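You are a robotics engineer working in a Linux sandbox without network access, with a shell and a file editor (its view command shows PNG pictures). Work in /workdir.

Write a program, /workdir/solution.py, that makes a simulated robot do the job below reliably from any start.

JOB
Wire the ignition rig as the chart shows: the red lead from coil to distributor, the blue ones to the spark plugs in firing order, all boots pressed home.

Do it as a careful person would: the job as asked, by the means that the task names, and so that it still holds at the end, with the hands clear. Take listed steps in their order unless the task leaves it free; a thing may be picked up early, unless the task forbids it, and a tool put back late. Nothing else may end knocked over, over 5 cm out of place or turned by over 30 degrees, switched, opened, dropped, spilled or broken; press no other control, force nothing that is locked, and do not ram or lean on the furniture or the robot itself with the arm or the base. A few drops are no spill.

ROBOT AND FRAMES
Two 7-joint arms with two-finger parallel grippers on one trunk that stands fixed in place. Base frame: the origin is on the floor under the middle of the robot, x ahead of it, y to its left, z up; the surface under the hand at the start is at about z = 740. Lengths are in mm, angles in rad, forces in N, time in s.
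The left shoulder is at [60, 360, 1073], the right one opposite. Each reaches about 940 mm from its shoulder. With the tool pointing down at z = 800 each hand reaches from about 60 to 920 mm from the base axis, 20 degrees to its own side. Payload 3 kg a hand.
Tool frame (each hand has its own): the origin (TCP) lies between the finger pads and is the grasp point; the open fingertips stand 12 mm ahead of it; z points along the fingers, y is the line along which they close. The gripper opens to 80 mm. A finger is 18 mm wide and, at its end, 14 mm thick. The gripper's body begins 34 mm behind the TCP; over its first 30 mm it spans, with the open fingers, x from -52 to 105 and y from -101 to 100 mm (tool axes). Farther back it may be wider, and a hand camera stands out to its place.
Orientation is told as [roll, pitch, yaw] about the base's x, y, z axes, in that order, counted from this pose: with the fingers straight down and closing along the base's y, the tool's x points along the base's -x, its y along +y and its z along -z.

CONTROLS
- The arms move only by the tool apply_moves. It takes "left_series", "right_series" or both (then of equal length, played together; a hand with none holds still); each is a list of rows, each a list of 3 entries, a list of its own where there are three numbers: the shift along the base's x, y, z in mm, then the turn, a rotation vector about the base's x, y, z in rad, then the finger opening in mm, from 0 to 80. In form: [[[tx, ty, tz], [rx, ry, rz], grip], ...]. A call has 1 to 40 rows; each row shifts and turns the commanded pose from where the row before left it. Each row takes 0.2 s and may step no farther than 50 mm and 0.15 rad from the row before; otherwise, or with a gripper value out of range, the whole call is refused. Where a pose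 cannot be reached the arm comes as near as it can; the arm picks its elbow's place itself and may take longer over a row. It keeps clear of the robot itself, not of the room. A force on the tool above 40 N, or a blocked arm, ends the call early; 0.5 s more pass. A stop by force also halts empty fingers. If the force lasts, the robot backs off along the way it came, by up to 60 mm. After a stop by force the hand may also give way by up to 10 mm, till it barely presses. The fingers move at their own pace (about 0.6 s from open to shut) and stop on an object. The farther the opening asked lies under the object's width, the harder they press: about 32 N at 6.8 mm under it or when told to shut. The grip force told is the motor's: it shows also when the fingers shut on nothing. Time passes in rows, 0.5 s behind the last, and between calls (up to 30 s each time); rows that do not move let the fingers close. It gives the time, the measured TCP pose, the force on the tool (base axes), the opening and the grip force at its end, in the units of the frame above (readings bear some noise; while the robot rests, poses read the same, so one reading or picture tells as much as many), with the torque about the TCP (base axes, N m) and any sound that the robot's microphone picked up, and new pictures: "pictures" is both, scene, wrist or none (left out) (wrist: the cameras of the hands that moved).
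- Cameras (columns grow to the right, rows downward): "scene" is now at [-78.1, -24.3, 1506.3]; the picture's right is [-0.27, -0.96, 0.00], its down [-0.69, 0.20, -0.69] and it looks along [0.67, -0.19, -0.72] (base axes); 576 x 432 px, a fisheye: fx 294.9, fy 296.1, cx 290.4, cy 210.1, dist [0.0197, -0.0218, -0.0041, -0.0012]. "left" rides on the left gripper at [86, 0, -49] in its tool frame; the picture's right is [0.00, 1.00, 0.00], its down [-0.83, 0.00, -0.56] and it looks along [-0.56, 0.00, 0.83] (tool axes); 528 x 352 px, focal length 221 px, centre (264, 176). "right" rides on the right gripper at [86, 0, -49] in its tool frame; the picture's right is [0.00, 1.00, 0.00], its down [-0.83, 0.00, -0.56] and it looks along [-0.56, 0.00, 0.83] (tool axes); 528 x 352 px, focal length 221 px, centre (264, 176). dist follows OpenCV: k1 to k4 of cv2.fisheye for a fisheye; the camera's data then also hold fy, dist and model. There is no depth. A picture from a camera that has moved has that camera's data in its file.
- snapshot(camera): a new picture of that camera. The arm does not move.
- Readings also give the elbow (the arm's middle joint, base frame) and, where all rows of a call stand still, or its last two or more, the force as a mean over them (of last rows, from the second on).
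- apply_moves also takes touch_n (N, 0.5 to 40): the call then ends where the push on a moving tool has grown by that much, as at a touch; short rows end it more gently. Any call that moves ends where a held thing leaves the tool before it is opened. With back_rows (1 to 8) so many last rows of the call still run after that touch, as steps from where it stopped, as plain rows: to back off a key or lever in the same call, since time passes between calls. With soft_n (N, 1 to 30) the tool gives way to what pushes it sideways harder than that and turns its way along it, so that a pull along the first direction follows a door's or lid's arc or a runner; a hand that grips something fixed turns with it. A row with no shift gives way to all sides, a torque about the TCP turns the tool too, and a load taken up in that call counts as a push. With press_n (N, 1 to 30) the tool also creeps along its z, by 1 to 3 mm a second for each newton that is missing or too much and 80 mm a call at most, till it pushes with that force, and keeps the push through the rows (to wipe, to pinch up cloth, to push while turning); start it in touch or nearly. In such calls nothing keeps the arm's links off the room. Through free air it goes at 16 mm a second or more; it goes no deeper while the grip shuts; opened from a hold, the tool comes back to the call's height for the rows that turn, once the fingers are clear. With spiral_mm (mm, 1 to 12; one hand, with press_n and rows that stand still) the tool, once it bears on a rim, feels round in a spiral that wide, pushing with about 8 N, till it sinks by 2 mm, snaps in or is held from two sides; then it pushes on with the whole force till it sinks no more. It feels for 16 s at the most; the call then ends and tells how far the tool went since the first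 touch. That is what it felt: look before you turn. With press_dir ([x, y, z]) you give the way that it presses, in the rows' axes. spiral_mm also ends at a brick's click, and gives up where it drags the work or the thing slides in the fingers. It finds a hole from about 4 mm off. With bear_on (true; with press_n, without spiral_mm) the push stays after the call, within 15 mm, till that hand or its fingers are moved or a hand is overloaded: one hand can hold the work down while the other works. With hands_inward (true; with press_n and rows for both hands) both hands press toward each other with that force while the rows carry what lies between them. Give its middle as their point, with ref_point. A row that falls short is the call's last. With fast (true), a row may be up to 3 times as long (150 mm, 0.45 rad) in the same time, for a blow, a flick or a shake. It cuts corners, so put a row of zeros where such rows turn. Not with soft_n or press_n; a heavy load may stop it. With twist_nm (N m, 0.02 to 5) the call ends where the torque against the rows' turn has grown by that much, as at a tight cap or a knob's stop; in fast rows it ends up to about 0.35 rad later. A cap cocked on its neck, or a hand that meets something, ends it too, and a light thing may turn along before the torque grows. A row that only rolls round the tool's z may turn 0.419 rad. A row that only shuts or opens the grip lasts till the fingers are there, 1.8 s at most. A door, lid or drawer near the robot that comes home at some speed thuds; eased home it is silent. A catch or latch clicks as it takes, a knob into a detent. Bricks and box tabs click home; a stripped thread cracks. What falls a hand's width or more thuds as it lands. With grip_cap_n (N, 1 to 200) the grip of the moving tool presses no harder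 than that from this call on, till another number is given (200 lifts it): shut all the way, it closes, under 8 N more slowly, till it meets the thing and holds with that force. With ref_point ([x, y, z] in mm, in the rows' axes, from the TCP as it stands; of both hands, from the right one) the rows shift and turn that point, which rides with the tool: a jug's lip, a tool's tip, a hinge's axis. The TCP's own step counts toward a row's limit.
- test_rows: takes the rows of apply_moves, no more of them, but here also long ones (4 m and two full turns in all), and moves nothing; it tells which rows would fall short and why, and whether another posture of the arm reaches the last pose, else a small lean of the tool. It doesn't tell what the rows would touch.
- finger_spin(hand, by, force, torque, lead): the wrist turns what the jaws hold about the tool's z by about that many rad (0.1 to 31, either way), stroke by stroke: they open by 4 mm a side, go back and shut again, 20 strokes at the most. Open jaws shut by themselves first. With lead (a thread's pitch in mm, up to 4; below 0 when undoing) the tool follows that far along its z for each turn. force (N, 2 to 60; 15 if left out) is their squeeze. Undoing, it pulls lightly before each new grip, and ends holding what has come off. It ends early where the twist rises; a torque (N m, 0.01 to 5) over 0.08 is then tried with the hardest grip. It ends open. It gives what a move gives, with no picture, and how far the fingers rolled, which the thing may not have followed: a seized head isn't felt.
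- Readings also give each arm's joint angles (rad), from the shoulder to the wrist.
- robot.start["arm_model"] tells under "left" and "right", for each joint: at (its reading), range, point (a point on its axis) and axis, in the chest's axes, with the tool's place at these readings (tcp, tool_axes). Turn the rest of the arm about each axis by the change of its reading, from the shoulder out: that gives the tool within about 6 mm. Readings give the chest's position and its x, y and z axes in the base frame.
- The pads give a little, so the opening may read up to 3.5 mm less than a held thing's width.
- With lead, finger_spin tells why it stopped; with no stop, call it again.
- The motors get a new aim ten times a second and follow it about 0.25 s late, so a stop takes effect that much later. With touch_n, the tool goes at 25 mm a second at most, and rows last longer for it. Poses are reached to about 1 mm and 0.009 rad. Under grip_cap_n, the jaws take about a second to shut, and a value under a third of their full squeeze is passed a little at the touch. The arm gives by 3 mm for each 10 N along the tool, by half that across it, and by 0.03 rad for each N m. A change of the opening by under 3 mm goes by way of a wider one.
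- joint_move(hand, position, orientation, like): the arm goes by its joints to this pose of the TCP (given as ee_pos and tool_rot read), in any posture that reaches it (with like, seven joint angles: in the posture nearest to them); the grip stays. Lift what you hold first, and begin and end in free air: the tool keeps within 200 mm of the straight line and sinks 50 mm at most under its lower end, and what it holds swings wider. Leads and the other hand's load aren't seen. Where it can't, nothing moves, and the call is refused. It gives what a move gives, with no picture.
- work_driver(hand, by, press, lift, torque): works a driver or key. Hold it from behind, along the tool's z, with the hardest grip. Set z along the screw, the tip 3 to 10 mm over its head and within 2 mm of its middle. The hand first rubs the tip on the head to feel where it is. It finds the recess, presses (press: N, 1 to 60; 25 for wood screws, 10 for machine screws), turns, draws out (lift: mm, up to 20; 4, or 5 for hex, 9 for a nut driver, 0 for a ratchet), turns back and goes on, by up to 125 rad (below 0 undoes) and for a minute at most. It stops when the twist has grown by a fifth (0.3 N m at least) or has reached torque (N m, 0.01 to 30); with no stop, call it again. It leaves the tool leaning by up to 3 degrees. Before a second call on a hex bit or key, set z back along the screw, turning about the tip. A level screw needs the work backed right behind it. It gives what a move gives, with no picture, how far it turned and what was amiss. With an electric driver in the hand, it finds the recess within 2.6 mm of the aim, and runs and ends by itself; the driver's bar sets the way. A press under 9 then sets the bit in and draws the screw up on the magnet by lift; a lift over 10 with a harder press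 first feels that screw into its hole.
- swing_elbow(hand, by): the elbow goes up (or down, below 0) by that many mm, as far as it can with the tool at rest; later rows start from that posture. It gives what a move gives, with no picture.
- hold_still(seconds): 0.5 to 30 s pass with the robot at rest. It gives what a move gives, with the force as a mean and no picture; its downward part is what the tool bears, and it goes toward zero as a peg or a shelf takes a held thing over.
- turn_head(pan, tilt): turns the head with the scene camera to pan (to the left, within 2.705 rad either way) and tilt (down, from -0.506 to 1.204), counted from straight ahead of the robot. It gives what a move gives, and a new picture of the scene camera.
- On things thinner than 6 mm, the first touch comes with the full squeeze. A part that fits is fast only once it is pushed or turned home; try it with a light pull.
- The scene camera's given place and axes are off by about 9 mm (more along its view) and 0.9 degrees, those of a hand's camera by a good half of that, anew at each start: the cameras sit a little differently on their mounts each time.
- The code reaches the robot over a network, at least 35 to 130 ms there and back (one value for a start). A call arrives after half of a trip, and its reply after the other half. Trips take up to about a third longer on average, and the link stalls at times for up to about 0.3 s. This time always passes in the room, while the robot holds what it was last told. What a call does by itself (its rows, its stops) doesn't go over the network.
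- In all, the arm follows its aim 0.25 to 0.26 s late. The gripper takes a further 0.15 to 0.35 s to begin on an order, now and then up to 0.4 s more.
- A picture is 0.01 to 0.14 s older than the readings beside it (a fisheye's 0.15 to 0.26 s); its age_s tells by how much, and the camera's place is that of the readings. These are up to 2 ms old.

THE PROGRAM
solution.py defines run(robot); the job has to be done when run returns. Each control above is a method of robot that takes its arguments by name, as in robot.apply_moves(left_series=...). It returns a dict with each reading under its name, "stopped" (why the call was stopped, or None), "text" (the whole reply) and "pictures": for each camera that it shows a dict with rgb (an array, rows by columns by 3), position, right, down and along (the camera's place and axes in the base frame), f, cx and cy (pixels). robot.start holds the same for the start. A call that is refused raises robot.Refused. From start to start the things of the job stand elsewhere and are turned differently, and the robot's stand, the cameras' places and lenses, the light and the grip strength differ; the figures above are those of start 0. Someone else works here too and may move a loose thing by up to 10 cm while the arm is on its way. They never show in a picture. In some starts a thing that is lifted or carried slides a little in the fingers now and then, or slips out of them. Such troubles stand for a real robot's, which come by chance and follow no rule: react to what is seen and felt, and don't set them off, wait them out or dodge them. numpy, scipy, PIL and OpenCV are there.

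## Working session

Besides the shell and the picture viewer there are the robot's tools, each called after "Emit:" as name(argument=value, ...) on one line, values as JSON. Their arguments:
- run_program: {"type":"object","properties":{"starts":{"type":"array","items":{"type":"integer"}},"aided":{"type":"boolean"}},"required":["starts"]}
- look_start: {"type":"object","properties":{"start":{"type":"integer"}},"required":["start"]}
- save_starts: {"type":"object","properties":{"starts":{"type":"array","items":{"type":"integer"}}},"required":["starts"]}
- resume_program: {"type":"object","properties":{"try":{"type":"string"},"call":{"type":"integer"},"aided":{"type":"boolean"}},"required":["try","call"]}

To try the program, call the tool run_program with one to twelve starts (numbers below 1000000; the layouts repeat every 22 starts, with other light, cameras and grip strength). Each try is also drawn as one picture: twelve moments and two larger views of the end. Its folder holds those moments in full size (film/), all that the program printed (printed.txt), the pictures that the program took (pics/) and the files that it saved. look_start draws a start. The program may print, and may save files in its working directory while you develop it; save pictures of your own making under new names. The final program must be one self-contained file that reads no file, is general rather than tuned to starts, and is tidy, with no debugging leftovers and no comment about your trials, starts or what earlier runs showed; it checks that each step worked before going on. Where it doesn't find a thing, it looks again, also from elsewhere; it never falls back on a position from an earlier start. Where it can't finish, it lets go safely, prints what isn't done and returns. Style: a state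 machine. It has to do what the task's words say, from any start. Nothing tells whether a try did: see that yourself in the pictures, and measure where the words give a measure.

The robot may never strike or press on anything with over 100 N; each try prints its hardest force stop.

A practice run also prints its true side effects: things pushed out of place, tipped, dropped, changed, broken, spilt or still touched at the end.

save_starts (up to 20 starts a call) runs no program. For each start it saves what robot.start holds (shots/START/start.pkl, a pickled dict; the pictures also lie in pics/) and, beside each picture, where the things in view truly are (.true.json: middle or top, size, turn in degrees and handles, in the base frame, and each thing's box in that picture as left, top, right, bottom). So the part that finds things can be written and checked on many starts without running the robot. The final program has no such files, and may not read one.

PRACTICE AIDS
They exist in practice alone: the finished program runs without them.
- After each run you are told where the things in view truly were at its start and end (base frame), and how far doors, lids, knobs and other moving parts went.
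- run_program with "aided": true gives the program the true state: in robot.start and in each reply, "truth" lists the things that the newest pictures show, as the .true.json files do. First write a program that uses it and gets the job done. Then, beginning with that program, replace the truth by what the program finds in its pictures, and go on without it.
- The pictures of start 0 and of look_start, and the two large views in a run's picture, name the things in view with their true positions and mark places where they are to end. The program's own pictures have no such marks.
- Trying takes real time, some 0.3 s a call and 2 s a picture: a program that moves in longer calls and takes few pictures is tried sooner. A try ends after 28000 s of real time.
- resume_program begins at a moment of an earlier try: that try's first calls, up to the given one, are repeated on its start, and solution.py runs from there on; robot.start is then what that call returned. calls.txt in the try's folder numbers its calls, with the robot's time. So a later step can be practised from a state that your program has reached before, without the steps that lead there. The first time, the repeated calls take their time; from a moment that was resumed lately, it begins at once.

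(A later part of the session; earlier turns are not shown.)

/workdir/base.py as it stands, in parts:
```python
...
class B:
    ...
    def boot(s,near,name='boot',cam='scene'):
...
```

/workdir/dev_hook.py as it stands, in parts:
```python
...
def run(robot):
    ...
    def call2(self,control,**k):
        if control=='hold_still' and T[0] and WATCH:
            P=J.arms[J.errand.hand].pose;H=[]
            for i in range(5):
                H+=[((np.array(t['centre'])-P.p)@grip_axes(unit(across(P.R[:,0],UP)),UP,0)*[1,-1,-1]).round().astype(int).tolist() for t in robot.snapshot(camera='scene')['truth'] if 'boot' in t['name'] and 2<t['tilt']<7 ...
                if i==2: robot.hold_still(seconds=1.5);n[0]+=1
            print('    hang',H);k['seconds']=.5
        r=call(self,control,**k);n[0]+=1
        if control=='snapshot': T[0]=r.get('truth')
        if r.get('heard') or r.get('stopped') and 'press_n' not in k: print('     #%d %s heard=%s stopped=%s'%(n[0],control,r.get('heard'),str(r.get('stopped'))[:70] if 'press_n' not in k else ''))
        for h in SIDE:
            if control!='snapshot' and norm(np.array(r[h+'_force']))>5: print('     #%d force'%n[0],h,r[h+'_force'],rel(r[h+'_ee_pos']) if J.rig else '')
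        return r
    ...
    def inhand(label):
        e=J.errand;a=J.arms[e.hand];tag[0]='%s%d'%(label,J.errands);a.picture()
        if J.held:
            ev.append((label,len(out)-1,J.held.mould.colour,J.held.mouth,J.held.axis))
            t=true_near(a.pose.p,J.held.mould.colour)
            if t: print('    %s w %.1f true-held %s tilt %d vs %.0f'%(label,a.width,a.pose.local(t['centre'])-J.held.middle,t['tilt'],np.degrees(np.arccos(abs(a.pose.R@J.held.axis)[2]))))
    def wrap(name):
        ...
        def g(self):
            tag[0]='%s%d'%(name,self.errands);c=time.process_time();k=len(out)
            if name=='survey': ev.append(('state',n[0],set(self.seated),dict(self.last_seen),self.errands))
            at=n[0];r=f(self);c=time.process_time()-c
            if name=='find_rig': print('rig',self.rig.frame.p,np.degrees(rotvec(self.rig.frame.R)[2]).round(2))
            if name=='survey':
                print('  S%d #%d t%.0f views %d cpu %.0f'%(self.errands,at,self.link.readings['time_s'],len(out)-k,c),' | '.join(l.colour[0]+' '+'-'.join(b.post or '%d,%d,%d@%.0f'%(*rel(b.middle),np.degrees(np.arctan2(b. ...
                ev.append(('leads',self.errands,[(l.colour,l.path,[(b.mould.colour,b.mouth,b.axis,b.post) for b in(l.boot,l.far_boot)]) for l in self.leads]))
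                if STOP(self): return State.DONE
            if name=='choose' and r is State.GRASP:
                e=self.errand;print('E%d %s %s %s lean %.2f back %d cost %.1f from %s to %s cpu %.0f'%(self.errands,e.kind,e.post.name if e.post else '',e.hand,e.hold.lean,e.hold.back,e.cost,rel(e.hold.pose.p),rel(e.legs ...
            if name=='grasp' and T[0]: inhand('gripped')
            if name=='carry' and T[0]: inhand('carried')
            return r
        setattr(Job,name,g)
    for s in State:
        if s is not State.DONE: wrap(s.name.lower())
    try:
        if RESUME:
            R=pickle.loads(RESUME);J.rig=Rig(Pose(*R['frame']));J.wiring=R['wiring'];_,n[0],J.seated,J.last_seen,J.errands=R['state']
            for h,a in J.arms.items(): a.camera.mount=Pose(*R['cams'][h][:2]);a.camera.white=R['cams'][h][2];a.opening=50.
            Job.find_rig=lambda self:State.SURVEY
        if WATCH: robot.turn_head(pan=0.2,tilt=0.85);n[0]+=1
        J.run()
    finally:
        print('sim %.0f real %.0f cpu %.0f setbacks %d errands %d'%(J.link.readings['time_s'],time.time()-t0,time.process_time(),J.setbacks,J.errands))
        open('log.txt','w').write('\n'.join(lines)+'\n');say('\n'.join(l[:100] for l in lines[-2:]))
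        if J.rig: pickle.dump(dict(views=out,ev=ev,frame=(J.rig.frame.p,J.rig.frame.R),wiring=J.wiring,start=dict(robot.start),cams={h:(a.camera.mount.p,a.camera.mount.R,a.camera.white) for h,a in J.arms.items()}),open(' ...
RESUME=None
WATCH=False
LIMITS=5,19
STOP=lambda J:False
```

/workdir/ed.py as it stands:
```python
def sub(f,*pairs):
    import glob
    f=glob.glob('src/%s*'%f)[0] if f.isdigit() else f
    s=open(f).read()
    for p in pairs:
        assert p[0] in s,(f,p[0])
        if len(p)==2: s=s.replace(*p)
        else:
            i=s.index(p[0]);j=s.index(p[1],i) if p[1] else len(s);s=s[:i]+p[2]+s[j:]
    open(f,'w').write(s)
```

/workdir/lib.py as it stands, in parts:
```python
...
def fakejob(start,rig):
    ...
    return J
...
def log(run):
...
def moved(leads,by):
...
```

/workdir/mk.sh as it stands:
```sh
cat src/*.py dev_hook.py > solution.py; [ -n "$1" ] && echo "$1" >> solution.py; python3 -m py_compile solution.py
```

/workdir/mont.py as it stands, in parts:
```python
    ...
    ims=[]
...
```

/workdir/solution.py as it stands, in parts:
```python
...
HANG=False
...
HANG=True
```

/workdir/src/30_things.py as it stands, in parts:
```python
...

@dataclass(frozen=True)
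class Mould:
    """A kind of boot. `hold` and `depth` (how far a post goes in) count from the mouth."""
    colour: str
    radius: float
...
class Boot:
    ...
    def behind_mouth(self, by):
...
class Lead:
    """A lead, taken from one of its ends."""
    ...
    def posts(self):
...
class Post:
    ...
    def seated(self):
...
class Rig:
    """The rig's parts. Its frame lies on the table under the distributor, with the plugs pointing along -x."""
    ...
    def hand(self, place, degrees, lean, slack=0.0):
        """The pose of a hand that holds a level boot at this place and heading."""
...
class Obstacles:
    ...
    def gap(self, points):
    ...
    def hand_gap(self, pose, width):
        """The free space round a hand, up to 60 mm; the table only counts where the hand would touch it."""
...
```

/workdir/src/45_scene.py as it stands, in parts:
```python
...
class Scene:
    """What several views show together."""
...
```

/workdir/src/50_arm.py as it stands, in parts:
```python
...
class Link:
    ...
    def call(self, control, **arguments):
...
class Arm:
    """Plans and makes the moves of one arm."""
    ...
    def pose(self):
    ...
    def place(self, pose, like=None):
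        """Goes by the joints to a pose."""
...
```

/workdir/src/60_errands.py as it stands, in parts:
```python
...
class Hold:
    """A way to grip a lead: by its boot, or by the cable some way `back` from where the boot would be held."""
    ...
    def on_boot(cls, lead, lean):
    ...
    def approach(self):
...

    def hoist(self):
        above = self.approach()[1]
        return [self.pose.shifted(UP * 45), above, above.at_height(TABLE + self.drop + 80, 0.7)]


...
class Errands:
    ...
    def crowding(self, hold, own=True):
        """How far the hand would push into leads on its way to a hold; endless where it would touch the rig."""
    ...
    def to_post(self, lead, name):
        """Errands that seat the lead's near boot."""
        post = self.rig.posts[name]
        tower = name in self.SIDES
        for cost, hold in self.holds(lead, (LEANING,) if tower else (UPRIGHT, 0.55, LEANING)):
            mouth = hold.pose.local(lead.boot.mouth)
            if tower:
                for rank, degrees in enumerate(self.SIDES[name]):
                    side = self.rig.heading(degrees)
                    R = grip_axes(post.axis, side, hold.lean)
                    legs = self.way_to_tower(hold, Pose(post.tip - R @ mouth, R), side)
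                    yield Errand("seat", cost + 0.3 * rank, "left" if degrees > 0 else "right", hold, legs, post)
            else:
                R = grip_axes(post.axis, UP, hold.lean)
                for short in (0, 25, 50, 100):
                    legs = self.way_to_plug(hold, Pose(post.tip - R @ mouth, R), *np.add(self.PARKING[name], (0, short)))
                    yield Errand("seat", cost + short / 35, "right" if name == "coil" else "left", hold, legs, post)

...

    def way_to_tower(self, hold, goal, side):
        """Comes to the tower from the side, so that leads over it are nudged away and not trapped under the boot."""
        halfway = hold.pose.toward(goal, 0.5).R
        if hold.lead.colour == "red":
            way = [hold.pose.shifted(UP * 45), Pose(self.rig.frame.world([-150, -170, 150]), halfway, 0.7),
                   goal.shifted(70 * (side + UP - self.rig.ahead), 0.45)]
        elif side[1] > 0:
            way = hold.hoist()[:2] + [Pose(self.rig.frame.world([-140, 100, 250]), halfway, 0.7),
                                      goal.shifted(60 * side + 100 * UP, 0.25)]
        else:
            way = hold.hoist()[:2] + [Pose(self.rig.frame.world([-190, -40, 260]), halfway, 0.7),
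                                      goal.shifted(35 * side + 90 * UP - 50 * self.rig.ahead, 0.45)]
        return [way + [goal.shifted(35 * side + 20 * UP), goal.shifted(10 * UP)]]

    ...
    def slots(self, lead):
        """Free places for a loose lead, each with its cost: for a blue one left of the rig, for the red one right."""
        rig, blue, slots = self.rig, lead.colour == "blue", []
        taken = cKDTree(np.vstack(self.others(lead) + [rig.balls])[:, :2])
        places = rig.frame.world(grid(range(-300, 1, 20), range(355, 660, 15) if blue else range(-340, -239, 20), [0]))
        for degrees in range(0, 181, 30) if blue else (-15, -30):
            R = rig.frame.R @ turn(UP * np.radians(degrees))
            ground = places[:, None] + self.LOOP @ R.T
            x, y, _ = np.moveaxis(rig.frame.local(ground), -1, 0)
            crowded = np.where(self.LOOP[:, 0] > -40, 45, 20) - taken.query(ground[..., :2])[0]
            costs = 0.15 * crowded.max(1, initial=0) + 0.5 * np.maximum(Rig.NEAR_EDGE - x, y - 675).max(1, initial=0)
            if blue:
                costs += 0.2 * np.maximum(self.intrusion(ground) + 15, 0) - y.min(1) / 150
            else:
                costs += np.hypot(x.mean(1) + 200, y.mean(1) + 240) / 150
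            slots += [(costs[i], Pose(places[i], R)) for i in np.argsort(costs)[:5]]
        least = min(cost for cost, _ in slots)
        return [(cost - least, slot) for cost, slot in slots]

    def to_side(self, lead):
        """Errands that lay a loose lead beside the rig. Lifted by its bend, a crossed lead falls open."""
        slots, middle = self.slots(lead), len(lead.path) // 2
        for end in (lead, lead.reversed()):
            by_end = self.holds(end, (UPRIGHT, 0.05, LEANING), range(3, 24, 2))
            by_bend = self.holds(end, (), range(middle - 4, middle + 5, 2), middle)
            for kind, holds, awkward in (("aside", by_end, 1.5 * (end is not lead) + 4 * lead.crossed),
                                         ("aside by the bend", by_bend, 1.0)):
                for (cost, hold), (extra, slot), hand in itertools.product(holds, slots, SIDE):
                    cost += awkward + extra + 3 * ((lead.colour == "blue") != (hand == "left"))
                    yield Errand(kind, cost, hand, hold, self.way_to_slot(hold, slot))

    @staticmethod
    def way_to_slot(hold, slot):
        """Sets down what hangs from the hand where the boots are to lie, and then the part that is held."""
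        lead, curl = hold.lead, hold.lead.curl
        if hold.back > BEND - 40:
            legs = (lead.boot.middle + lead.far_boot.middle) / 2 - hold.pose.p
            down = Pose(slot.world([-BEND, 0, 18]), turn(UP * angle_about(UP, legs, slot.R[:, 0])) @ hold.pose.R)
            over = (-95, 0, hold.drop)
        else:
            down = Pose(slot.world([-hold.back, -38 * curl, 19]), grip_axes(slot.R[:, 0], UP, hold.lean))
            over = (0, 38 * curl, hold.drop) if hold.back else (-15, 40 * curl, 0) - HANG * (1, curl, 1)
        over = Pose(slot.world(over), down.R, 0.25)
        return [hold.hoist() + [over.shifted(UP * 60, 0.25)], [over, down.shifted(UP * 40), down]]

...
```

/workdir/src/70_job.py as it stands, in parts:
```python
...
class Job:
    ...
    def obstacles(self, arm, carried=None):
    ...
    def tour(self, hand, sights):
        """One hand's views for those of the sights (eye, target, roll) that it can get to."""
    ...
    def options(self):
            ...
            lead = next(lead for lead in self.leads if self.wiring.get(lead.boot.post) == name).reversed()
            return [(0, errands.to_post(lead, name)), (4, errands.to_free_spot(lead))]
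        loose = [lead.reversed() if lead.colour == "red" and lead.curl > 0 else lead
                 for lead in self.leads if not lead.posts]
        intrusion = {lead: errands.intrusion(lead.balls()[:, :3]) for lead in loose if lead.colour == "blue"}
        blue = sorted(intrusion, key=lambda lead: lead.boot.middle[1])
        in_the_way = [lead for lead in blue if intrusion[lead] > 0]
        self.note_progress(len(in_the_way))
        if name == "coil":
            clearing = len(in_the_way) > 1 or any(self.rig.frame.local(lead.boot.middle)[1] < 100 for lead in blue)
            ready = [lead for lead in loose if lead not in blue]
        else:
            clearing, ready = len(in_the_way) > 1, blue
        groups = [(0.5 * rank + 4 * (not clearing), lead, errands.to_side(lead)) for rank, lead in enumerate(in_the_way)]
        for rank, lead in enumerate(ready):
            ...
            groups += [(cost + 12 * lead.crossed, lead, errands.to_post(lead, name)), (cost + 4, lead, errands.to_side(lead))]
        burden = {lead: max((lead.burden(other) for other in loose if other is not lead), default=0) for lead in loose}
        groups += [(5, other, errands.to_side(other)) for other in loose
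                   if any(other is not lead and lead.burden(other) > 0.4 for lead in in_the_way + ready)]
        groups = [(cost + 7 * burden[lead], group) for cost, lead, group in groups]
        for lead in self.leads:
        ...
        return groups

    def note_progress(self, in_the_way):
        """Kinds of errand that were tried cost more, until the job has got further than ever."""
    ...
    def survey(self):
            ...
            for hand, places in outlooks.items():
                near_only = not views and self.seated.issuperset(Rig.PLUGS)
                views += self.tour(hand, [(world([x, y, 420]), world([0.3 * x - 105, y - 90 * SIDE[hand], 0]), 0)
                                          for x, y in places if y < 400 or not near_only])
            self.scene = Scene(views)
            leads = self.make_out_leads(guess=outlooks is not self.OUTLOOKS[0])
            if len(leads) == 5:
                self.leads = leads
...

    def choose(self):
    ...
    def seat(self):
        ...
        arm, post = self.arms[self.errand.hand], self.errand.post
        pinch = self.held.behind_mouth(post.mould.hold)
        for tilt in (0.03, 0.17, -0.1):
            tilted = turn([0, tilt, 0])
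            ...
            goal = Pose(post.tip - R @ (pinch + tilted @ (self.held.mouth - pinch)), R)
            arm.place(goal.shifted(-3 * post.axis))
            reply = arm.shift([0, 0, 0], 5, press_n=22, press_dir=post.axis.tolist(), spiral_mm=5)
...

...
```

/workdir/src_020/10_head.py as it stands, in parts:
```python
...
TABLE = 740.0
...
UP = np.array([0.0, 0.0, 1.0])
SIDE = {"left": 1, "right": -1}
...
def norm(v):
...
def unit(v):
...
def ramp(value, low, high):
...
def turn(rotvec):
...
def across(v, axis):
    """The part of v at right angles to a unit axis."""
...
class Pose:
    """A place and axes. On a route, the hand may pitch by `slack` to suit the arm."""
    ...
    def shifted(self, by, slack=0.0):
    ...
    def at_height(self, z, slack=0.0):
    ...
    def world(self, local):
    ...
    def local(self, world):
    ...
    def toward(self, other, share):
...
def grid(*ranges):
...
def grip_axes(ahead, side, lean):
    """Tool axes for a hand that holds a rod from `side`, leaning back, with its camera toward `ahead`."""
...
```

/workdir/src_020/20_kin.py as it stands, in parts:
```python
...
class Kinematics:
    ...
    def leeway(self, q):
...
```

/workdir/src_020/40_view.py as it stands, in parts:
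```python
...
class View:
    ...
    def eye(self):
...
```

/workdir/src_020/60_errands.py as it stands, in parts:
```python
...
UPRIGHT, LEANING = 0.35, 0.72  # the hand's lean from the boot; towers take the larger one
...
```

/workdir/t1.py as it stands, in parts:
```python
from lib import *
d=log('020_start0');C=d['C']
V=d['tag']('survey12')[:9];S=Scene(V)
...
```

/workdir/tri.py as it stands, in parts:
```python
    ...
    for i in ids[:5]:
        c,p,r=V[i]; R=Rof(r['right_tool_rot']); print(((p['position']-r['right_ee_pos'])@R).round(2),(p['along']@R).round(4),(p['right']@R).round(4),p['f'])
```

```bash
cd /workdir && cat > e1.py <<'E'
from ed import sub
sub('70',('''        pinch = self.held.behind_mouth(post.mould.hold)
''','''            arm.place(goal.shifted(-3''','''        pinch, planned = self.held.behind_mouth(post.mould.hold), self.errand.legs[-1][-1].R
        for tilt in (0.03, 0.17, -0.1):
            tilted = turn([0, tilt, 0])
            mouth, R = pinch + tilted @ (self.held.mouth - pinch), planned @ tilted.T
            if self.obstacles(arm).hand_gap(Pose(post.seated().mouth - R @ mouth, R), arm.width) < 2:
                R = planned
            goal = Pose(post.tip - R @ mouth, R)
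'''))
E
python3 e1.py; cat > t3.py <<'E'
from lib import *
def xf(l,A,B):
    f=lambda p:B.world(A.local(p))
    mb=lambda b:Boot(b.mould,f(b.mouth),B.R@A.R.T@b.axis,b.post)
    return Lead(l.colour,mb(l.boot),mb(l.far_boot),f(l.path))
ref=log('020_start4');P={l.boot.post:l for l in ref['L'][15]}
for s,cap in zip(sys.argv[1].split(','),eval(sys.argv[2])):
    d=log('020_start'+s);C=np.array([*cap,740.]) if cap else d['C'];print('==',s,C)
    J=fakejob(d['start'],Rig(Pose(C,np.eye(3))));J.leads=moved(d['L'][0],C-d['C'])
    q=Arm.REST.copy();q[0]-=0.55*ramp(-C[1],40,210);a=J.arms['right'];Pz=a.joints.pose(q);r=J.link.readings;r['right_joint angles']=q;r['right_ee_pos']=Pz.p;r['right_tool_rot']=Rotation.from_matrix(Pz.R@a.FLIP).as_euler('xyz')
    while 'plug 1' not in J.seated and J.errands<13:
        t=time.time()
        try: J.choose()
        except Setback as x: print(x);break
        e=J.errand;h=e.hold;D=e.legs[-1][-1];rel=lambda p:(p-C).round()[:2]
        old=next(l for l in J.leads if h.lead.boot in (l.boot,l.far_boot))
        if e.post: new=moved([P[e.post.name]],C-ref['C'])[0];J.seated|=new.posts;J.note_progress(0)
        else: new=xf(old,h.pose,D.at_height(h.pose.p[2]))
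        print(e.kind,e.post.name if e.post else '',e.hand,h.lean,h.back,'cost %.1f'%e.cost,old.colour,'X'*int(old.crossed),rel(old.boot.middle),'->',rel(new.boot.middle),round(np.degrees(np.arctan2(*new.boot.axis[1::-1]))),'leeway %.2f t %.0f'%(J.arms[e.hand].joints.leeway(np.vstack(J.routes)).min(),time.time()-t))
        if not e.post and old.crossed:
            T=ref['L'][0][3];T=Lead(old.colour,Boot(old.boot.mould,T.boot.mouth,T.boot.axis),T.far_boot,T.path)
            fr=lambda l:Pose((l.boot.middle+l.far_boot.middle)/2,grip_axes(unit(across(l.boot.axis+l.far_boot.axis,UP)),UP,0))
            B=fr(new);B.R=B.R*[1,-old.curl,1];new=xf(T,fr(T),B)
        J.leads[J.leads.index(old)]=new
E
(python3 t3.py 0,1,2,4 "[0,0,0,0]" > o1.txt 2>&1 &  python3 t3.py 5,7,9,12 "[0,(757,-209),0,(707,-9)]" > o2.txt 2>&1; wait); cat o1.txt o2.txt
```

```text
== 0 [ 657.16 -209.56  739.  ]
aside by the bend  left 0.05 253.0 cost 1.0 blue X [-104.  246.] -> [ -9. 635.] 19 leeway 0.28 t 1
aside  left 0.35 0.0 cost 0.0 blue  [-49. 399.] -> [-300.  467.] 180 leeway 0.20 t 1
aside  left 0.35 0.0 cost 0.0 blue  [-110.   96.] -> [-20. 438.] 0 leeway 0.51 t 1
aside by the bend  left 0.05 244.0 cost 1.0 blue  [-110.  -55.] -> [-296.  609.] 174 leeway 0.11 t 2
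aside by the bend  right 0.35 250.0 cost 1.0 red  [  18. -215.] -> [ -86. -229.] -17 leeway 0.11 t 1
seat coil right 0.35 0.0 cost 0.0 red  [ -86. -229.] -> [ -41. -120.] 0 leeway 0.37 t 0
seat plug 2 left 0.35 0.0 cost 0.0 blue  [-20. 438.] -> [-47. 229.] 0 leeway 0.59 t 1
aside  left 0.35 0.0 cost 0.0 blue  [-300.  467.] -> [-300.  467.] 180 leeway 0.20 t 7
aside by the bend  left 0.05 253.0 cost 1.0 blue  [-300.  467.] -> [-300.  472.] 179 leeway 0.19 t 6
aside  left 0.35 0.0 cost 0.0 blue  [-300.  472.] -> [-300.  467.] 180 leeway 0.20 t 6
aside by the bend  left 0.05 253.0 cost 1.0 blue  [-300.  467.] -> [-300.  472.] 179 leeway 0.19 t 6
aside  left 0.35 0.0 cost 0.0 blue  [-300.  472.] -> [-300.  467.] 180 leeway 0.20 t 7
aside by the bend  left 0.05 253.0 cost 1.0 blue  [-300.  467.] -> [-300.  472.] 179 leeway 0.19 t 6
== 1 [ 606.99 -109.71  739.62]
aside  left 0.35 0.0 cost 0.0 blue  [-215.  324.] -> [ -0. 663.] 0 leeway 0.10 t 1
aside by the bend  left 0.35 277.0 cost 1.4 blue  [-189.  159.] -> [-269.  476.] 177 leeway 0.14 t 2
aside by the bend  left 0.05 244.0 cost 1.0 blue  [-53. 140.] -> [-299.  352.] 179 leeway 0.11 t 3
aside by the bend  left 0.05 253.0 cost 1.2 blue  [-108.  -26.] -> [-326.  609.] 118 leeway 0.10 t 3
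aside by the bend  right 0.35 250.0 cost 1.0 red  [ -73. -268.] -> [-105. -328.] -33 leeway 0.10 t 2
seat coil right 0.35 0.0 cost 0.0 red  [-105. -328.] -> [ -41. -120.] 0 leeway 0.29 t 0
seat plug 2 left 0.35 0.0 cost 0.0 blue  [ -0. 663.] -> [-47. 229.] 0 leeway 0.11 t 1
aside  left 0.35 0.0 cost 1.7 blue  [-269.  476.] -> [-151.  575.] -173 leeway 0.22 t 5
seat plug 4 left 0.72 0.0 cost 1.0 blue  [-326.  609.] -> [-47. 137.] 0 leeway 0.10 t 4
aside by the bend  left 0.05 253.0 cost 1.0 blue  [-299.  352.] -> [-258.  472.] 178 leeway 0.21 t 13
aside  left 0.35 0.0 cost 1.5 blue  [-258.  472.] -> [-254.  477.] -179 leeway 0.15 t 13
aside  left 0.72 0.0 cost 1.0 blue  [-254.  477.] -> [-260.  467.] 180 leeway 0.37 t 10
aside by the bend  left 0.05 253.0 cost 1.0 blue  [-260.  467.] -> [-258.  472.] 178 leeway 0.25 t 11
== 2 [606.92 -59.58 739.67]
aside  left 0.35 0.0 cost 0.0 blue  [-153.  104.] -> [ -0. 663.] 0 leeway 0.18 t 1
aside  left 0.35 0.0 cost 0.0 blue  [-89. 227.] -> [  0. 543.] 0 leeway 0.23 t 1
aside  left 0.35 0.0 cost 0.0 blue  [-154.  347.] -> [-280.  362.] 180 leeway 0.10 t 2
aside by the bend  left 0.05 253.0 cost 1.0 blue  [-92. -24.] -> [-299.  577.] 179 leeway 0.24 t 1
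seat coil right 0.35 0.0 cost 0.0 red  [ -47. -186.] -> [ -41. -120.] 0 leeway 0.34 t 0
seat plug 2 left 0.35 0.0 cost 0.0 blue  [  0. 543.] -> [-47. 229.] 0 leeway 0.16 t 1
seat plug 4 left 0.35 0.0 cost 0.0 blue  [ -0. 663.] -> [-47. 137.] 0 leeway 0.11 t 3
aside  left 0.35 0.0 cost 0.0 blue  [-280.  362.] -> [  0. 543.] 0 leeway 0.16 t 11
seat plug 3 left 0.35 0.0 cost 0.0 blue  [  0. 543.] -> [-47. 183.] 0 leeway 0.16 t 1
aside  left 0.35 0.0 cost 0.0 blue  [-299.  577.] -> [  0. 663.] 0 leeway 0.18 t 6
seat plug 1 left 0.35 0.0 cost 0.0 blue  [  0. 663.] -> [-47. 275.] 0 leeway 0.11 t 0
== 4 [ 756.87 -110.07  739.77]
aside  left 0.35 0.0 cost 0.0 blue  [-127.  -21.] -> [ -0. 663.] 0 leeway 0.31 t 1
aside  left 0.35 0.0 cost 0.0 blue  [-115.  122.] -> [-319.  412.] 150 leeway 0.41 t 1
seat coil right 0.35 0.0 cost 0.0 red  [ -83. -240.] -> [ -41. -120.] 0 leeway 0.11 t 0
seat plug 2 left 0.35 0.0 cost 0.0 blue  [-176.  214.] -> [-47. 229.] 0 leeway 0.54 t 0
seat plug 4 left 0.35 0.0 cost 0.0 blue  [ 30. 405.] -> [-47. 137.] 0 leeway 0.13 t 0
seat plug 3 left 0.35 0.0 cost 0.0 blue  [-319.  412.] -> [-47. 183.] 0 leeway 0.47 t 0
seat plug 1 left 0.35 0.0 cost 0.0 blue  [ -0. 663.] -> [-47. 275.] 0 leeway 0.26 t 0
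== 5 [ 706.89 -159.5   739.52]
aside  left 0.35 0.0 cost 0.0 blue  [-137.  -29.] -> [ -0. 663.] 0 leeway 0.33 t 1
aside by the bend  left 0.05 253.0 cost 1.0 blue  [-143.  103.] -> [-257.  487.] 178 leeway 0.21 t 5
aside by the bend  left 0.35 244.0 cost 1.0 blue  [-78. 199.] -> [-297.  606.] 176 leeway 0.53 t 2
seat coil right 0.35 0.0 cost 0.0 red  [-107. -145.] -> [ -41. -120.] 0 leeway 0.11 t 0
seat plug 2 left 0.35 0.0 cost 4.0 blue  [-78. 363.] -> [-47. 229.] 0 leeway 0.58 t 1
aside  left 0.35 0.0 cost 0.0 blue  [-257.  487.] -> [-40. 543.] 0 leeway 0.48 t 10
seat plug 4 left 0.35 0.0 cost 0.0 blue  [-40. 543.] -> [-47. 137.] 0 leeway 0.43 t 1
aside  left 0.05 0.0 cost 0.5 blue  [-297.  606.] -> [-280.  482.] 180 leeway 0.16 t 6
seat plug 3 left 0.35 0.0 cost 0.0 blue  [ -0. 663.] -> [-47. 183.] 0 leeway 0.28 t 1
aside  left 0.35 0.0 cost 0.3 blue  [-280.  482.] -> [  0. 663.] 0 leeway 0.36 t 6
seat plug 1 left 0.35 0.0 cost 0.3 blue  [  0. 663.] -> [-47. 275.] 0 leeway 0.28 t 1
== 7 [ 757. -209.  740.]
aside  left 0.35 0.0 cost 0.0 blue  [-123.   -8.] -> [  0. 663.] 0 leeway 0.41 t 1
aside  left 0.35 0.0 cost 0.0 blue  [-132.  345.] -> [-300.  497.] 180 leeway 0.48 t 3
aside  left 0.35 0.0 cost 0.0 blue  [-186.  145.] -> [-20. 453.] 0 leeway 0.71 t 1
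aside by the bend  left 0.05 253.0 cost 1.0 blue  [-62. 142.] -> [ -4. 562.] -1 leeway 0.58 t 1
aside by the bend  right 0.05 250.0 cost 1.0 red X [-101. -220.] -> [ -92. -243.] 0 leeway 0.22 t 0
seat coil right 0.35 0.0 cost 0.0 red  [-108. -292.] -> [ -41. -120.] 0 leeway 0.61 t 0
seat plug 2 left 0.35 0.0 cost 0.0 blue  [-20. 453.] -> [-47. 229.] 0 leeway 0.76 t 1
seat plug 4 left 0.35 0.0 cost 0.0 blue  [ -4. 562.] -> [-47. 137.] 0 leeway 0.48 t 1
seat plug 3 left 0.35 0.0 cost 0.0 blue  [  0. 663.] -> [-47. 183.] 0 leeway 0.31 t 1
aside  left 0.35 0.0 cost 0.0 blue  [-300.  497.] -> [  0. 663.] 0 leeway 0.41 t 6
seat plug 1 left 0.35 0.0 cost 0.0 blue  [  0. 663.] -> [-47. 275.] 0 leeway 0.33 t 0
== 9 [656.89 -59.64 739.66]
aside  left 0.72 0.0 cost 1.0 blue  [-102.  -33.] -> [  0. 663.] 0 leeway 0.13 t 1
aside  left 0.35 0.0 cost 0.0 blue  [-73. 339.] -> [-280.  482.] 180 leeway 0.10 t 1
aside  left 0.35 0.0 cost 0.0 blue  [-124.  221.] -> [-20. 438.] 0 leeway 0.45 t 1
aside by the bend  left 0.05 253.0 cost 1.0 blue X [-179.   26.] -> [-293.  606.] -164 leeway 0.23 t 1
seat coil right 0.35 0.0 cost 0.0 red  [ -60. -161.] -> [ -41. -120.] 0 leeway 0.46 t 0
seat plug 2 left 0.35 0.0 cost 0.0 blue  [-20. 438.] -> [-47. 229.] 0 leeway 0.41 t 0
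seat plug 4 left 0.35 0.0 cost 0.0 blue  [  0. 663.] -> [-47. 137.] 0 leeway 0.11 t 2
aside  left 0.35 0.0 cost 0.0 blue  [-280.  482.] -> [-20. 558.] 0 leeway 0.23 t 6
seat plug 3 left 0.35 0.0 cost 0.0 blue  [-20. 558.] -> [-47. 183.] 0 leeway 0.11 t 1
seat plug 1 left 0.35 0.0 cost 0.0 blue  [-292.  658.] -> [-47. 275.] 0 leeway 0.42 t 1
== 12 [707.  -9. 740.]
aside  left 0.72 0.0 cost 1.0 blue  [-93.  19.] -> [  0. 663.] 0 leeway 0.23 t 2
aside by the bend  left 0.05 244.0 cost 1.0 blue  [-58. 160.] -> [-254.  487.] -176 leeway 0.24 t 3
aside  left 0.35 0.0 cost 0.0 blue  [-117.  210.] -> [-300.  587.] 180 leeway 0.11 t 1
seat coil right 0.35 0.0 cost 0.0 red  [ -71. -142.] -> [ -41. -120.] 0 leeway 0.60 t 0
aside by the bend  left 0.05 253.0 cost 1.0 blue  [-56. 385.] -> [-64. 418.] -1 leeway 0.22 t 1
seat plug 2 left 0.35 0.0 cost 0.0 blue  [-64. 418.] -> [-47. 229.] 0 leeway 0.31 t 0
aside  left 0.35 0.0 cost 0.0 blue  [-300.  587.] -> [-60. 423.] 0 leeway 0.38 t 12
seat plug 4 left 0.35 0.0 cost 0.0 blue  [-60. 423.] -> [-47. 137.] 0 leeway 0.33 t 0
seat plug 3 left 0.35 0.0 cost 0.0 blue  [  0. 663.] -> [-47. 183.] 0 leeway 0.11 t 1
seat plug 1 left 0.72 0.0 cost 1.7 blue  [-254.  487.] -> [-47. 275.] 0 leeway 0.11 t 3
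```

```bash
cd /workdir && cat > e1.py <<'E'
from ed import sub
sub('60',('''    def hoist(self):
''','''

@dataclass
class Errand''','''    def lift(self):
        return self.approach()[2:0:-1]

    def hoist(self, goal, hand):
        """The way on which the lead, hanging free, gets to a pose; a wide turn takes the camera round the outside."""
        top = self.lift()[-1].at_height(TABLE + self.drop + 80, 0.7)
        halfway = top.toward(goal, 0.5)
        if top.gap(goal)[1] > 2 and halfway.R[1, 0] * SIDE[hand] < 0:
            halfway.R = turn(UP * np.pi) @ halfway.R
        return self.lift() + [top, halfway, goal]
'''),
("hold.hoist()[:2]","hold.lift()"),
('''                for short in (0, 25, 50, 100):
''','''    def way_to_tower''','''                hand, (x, y) = "right" if name == "coil" else "left", self.PARKING[name]
                for short in (0, 25, 50, 100):
                    legs = self.way_to_plug(hand, hold, Pose(post.tip - R @ mouth, R), (x, y + short, 0))
                    yield Errand("seat", cost + short / 35, hand, hold, legs, post)

    def way_to_plug(self, hand, hold, goal, parking):
        """Lifts the lead off the table, sets its free end down where it is to wait, and goes on to the post."""
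        rig, mirror = self.rig, -hold.lead.curl
        row = rig.frame.local(goal.p)[1]

        def at(x, y, z, degrees, slack=0.25):
            return rig.hand((x, row + mirror * y, z), mirror * degrees, hold.lean, slack)

        x, y, z = parking - turn(UP * np.radians(-20)) @ (HANG * (1, -1, 1))
        return [hold.hoist(at(x, y, z + 60, -20), hand),
                [at(x, y, z, -20), at(x, y + 55, z - 110, -20), at(-135, -35, 130, -10, 0),
                 goal.shifted(40 * (UP - rig.ahead)), goal.shifted(-15 * rig.ahead)]]

'''),
("self.way_to_slot(hold, slot)","self.way_to_slot(hand, hold, slot)"),
("def way_to_slot(hold, slot)","def way_to_slot(hand, hold, slot)"),
("hold.hoist() + [over.shifted(UP * 60, 0.25)]","hold.hoist(over.shifted(UP * 60, 0.25), hand)"),
("grid(range(-300, 1, 20), range(355","grid(range(-290, -9, 20), range(355"))
sub('70',('''        if name == "coil":
            clearing''','''        burden = {''','''        # One lead may stay in front of the plugs if it can be taken first, with the red lead wired.
        first = [lead for lead in in_the_way if not lead.crossed and self.rig.frame.local(lead.boot.middle)[1] > 100
                 and errands.crowding(Hold.on_boot(lead, UPRIGHT)) < 3][-1:]
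        to_clear = [lead for lead in in_the_way if lead not in first]
        ready = [lead for lead in loose if lead not in blue] if name == "coil" else first or blue
        groups = [(0.5 * rank, lead, errands.to_side(lead)) for rank, lead in enumerate(to_clear)]
        for rank, lead in enumerate(ready):
            cost = 0.5 * rank + 12 * bool(to_clear) + 6 * (lead.curl > 0)
            groups += [(cost + 12 * lead.crossed, lead, errands.to_post(lead, name)), (cost + 4, lead, errands.to_side(lead))]
'''),("for lead in in_the_way + ready)]","for lead in to_clear + ready)]"),
('''                near_only = not views''','''            self.scene = Scene(views)''','''                near_only = not views and self.seated.issuperset(Rig.PLUGS)
                sights = [([x, y, 420], [0.3 * x - 105, y - 90 * SIDE[hand], 0]) for x, y in places if y < 400 or not near_only]
                if "centre" in self.seated and outlooks is self.OUTLOOKS[0]:
                    sights.insert(0, ([0, 200 * SIDE[hand], 300], [-20, 0, 120]))
                views += self.tour(hand, [(world(eye), world(target), 0) for eye, target in sights])
'''))
sub('dev_hook.py',("        if control=='hold_still'","        r=call(self",""),
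("        r=call(self,control,**k);n[0]+=1\n","""        n[0]+=1
        try: r=call(self,control,**k)
        except Setback:
            if 'like' in k: print('     #%d refused'%n[0],J.arms[k['hand']].q.round(2).tolist(),np.round(k['like'],2).tolist(),np.round(k['position']))
            raise
        if 'press_n' in k and 'snap' not in str(r.get('heard')): print('     #%d spiral'%n[0],[l for l in r['text'].split('\\n') if 'went' in l or 'stopped' in l])
"""),
("        if r.get('heard') or r","        if r.get('heard') not in (None,'','snap') or r"),
("        if WATCH: robot.turn_head(pan=0.2,tilt=0.85);n[0]+=1\n",""),("WATCH=False\n",""),
("            if t: print('    %s w","            if t and (norm(a.pose.local(t['centre'])-J.held.middle)>2 or abs(t['tilt']-np.degrees(np.arccos(abs(a.pose.R@J.held.axis)[2])))>4.5): print('    %s w"),
("else 'RL'[int(l.curl>0)])","else 'X'*int(l.crossed))+'RL'[int(l.curl>0)]"),
("                if STOP(self)","""                TT=[t for o in out[k:] for t in o[6] or [] if 'boot' in t['name']]
                off={n_:min(norm(np.array(t['centre'])-self.rig.posts[n_].seated().middle) for t in TT) for n_ in self.seated} if TT else {}
                if any(v>2 for v in off.values()): print('    OFF',{a:round(float(v),1) for a,v in off.items() if v>2})
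                if STOP(self)"""),
("LIMITS=5,19","LIMITS=8,23"))
E
python3 e1.py; (python3 t3.py 0,1,2,4 "[0,0,0,0]" > o1.txt 2>&1 &  python3 t3.py 5,7,9,12 "[0,(757,-209),0,(707,-9)]" > o2.txt 2>&1; wait); cat o1.txt o2.txt | awk '/^==/{printf "\n%s: ",$2;next} /^seat/{printf "S";next} /^aside by/{printf "b";next} /^aside/{printf "a";next} {print}'; echo; sed -n 1,22p o1.txt
```

```text
0: babbSSSbabSba
1: bbaaSSSSaS
2: aaaSaSSSS
4: aaSSSSS
5: abbSSSSS
7: aabbSSSSS
9: aabSSSSS
12: ababSSSSS
== 0 [ 657.16 -209.56  739.  ]
aside by the bend  left 0.05 253.0 cost 1.0 blue X [-104.  246.] -> [-19. 635.] 19 leeway 0.25 t 1
aside  left 0.35 0.0 cost 0.0 blue  [-110.   96.] -> [-290.  467.] 180 leeway 0.23 t 2
aside by the bend  left 0.05 253.0 cost 1.5 blue  [-110.  -55.] -> [-14. 536.] -8 leeway 0.24 t 1
aside by the bend  right 0.35 250.0 cost 1.0 red  [  18. -215.] -> [ -89. -274.] -32 leeway 0.14 t 1
seat coil right 0.35 0.0 cost 0.0 red  [ -89. -274.] -> [ -41. -120.] 0 leeway 0.37 t 1
seat plug 2 left 0.35 0.0 cost 0.0 blue  [-49. 399.] -> [-47. 229.] 0 leeway 0.66 t 1
seat plug 4 left 0.35 0.0 cost 0.0 blue  [-290.  467.] -> [-47. 137.] 0 leeway 0.31 t 1
aside by the bend  left 0.05 253.0 cost 1.1 blue  [-14. 536.] -> [-14. 506.] -8 leeway 0.22 t 2
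aside  left 0.05 43.0 cost 2.3 blue  [-14. 506.] -> [-290.  466.] -178 leeway 0.16 t 1
aside by the bend  left 0.05 253.0 cost 1.0 blue  [-290.  466.] -> [-286.  489.] 172 leeway 0.16 t 1
seat plug 3 left 0.35 0.0 cost 0.0 blue  [-17. 592.] -> [-47. 183.] 0 leeway 0.51 t 1
aside by the bend  left 0.05 241.0 cost 1.2 blue  [-286.  489.] -> [-14. 641.] -5 leeway 0.23 t 7
aside  left 0.05 43.0 cost 2.3 blue  [-14. 641.] -> [-10. 664.] 2 leeway 0.26 t 1
== 1 [ 606.99 -109.71  739.62]
aside by the bend  left 0.05 277.0 cost 1.4 blue  [-189.  159.] -> [-21. 669.] -3 leeway 0.18 t 1
aside by the bend  left 0.05 244.0 cost 1.0 blue  [-53. 140.] -> [-289.  487.] 179 leeway 0.11 t 3
aside  left 0.72 0.0 cost 1.0 blue  [-108.  -26.] -> [-10. 453.] 0 leeway 0.21 t 1
aside  right 0.35 0.0 cost 1.5 red  [ -73. -268.] -> [-127. -334.] -30 leeway 0.16 t 9
seat coil right 0.35 0.0 cost 0.0 red  [-127. -334.] -> [ -41. -120.] 0 leeway 0.25 t 0
seat plug 2 left 0.35 0.0 cost 0.0 blue  [-215.  324.] -> [-47. 229.] 0 leeway 0.10 t 0
seat plug 4 left 0.35 0.0 cost 0.0 blue  [-10. 453.] -> [-47. 137.] 0 leeway 0.43 t 1
```

```bash
cd /workdir && sh mk.sh && python3 -c "import solution" && df -h . | tail -1
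```

```text
/dev/vda        252G  3.7G   78G   5% /
```

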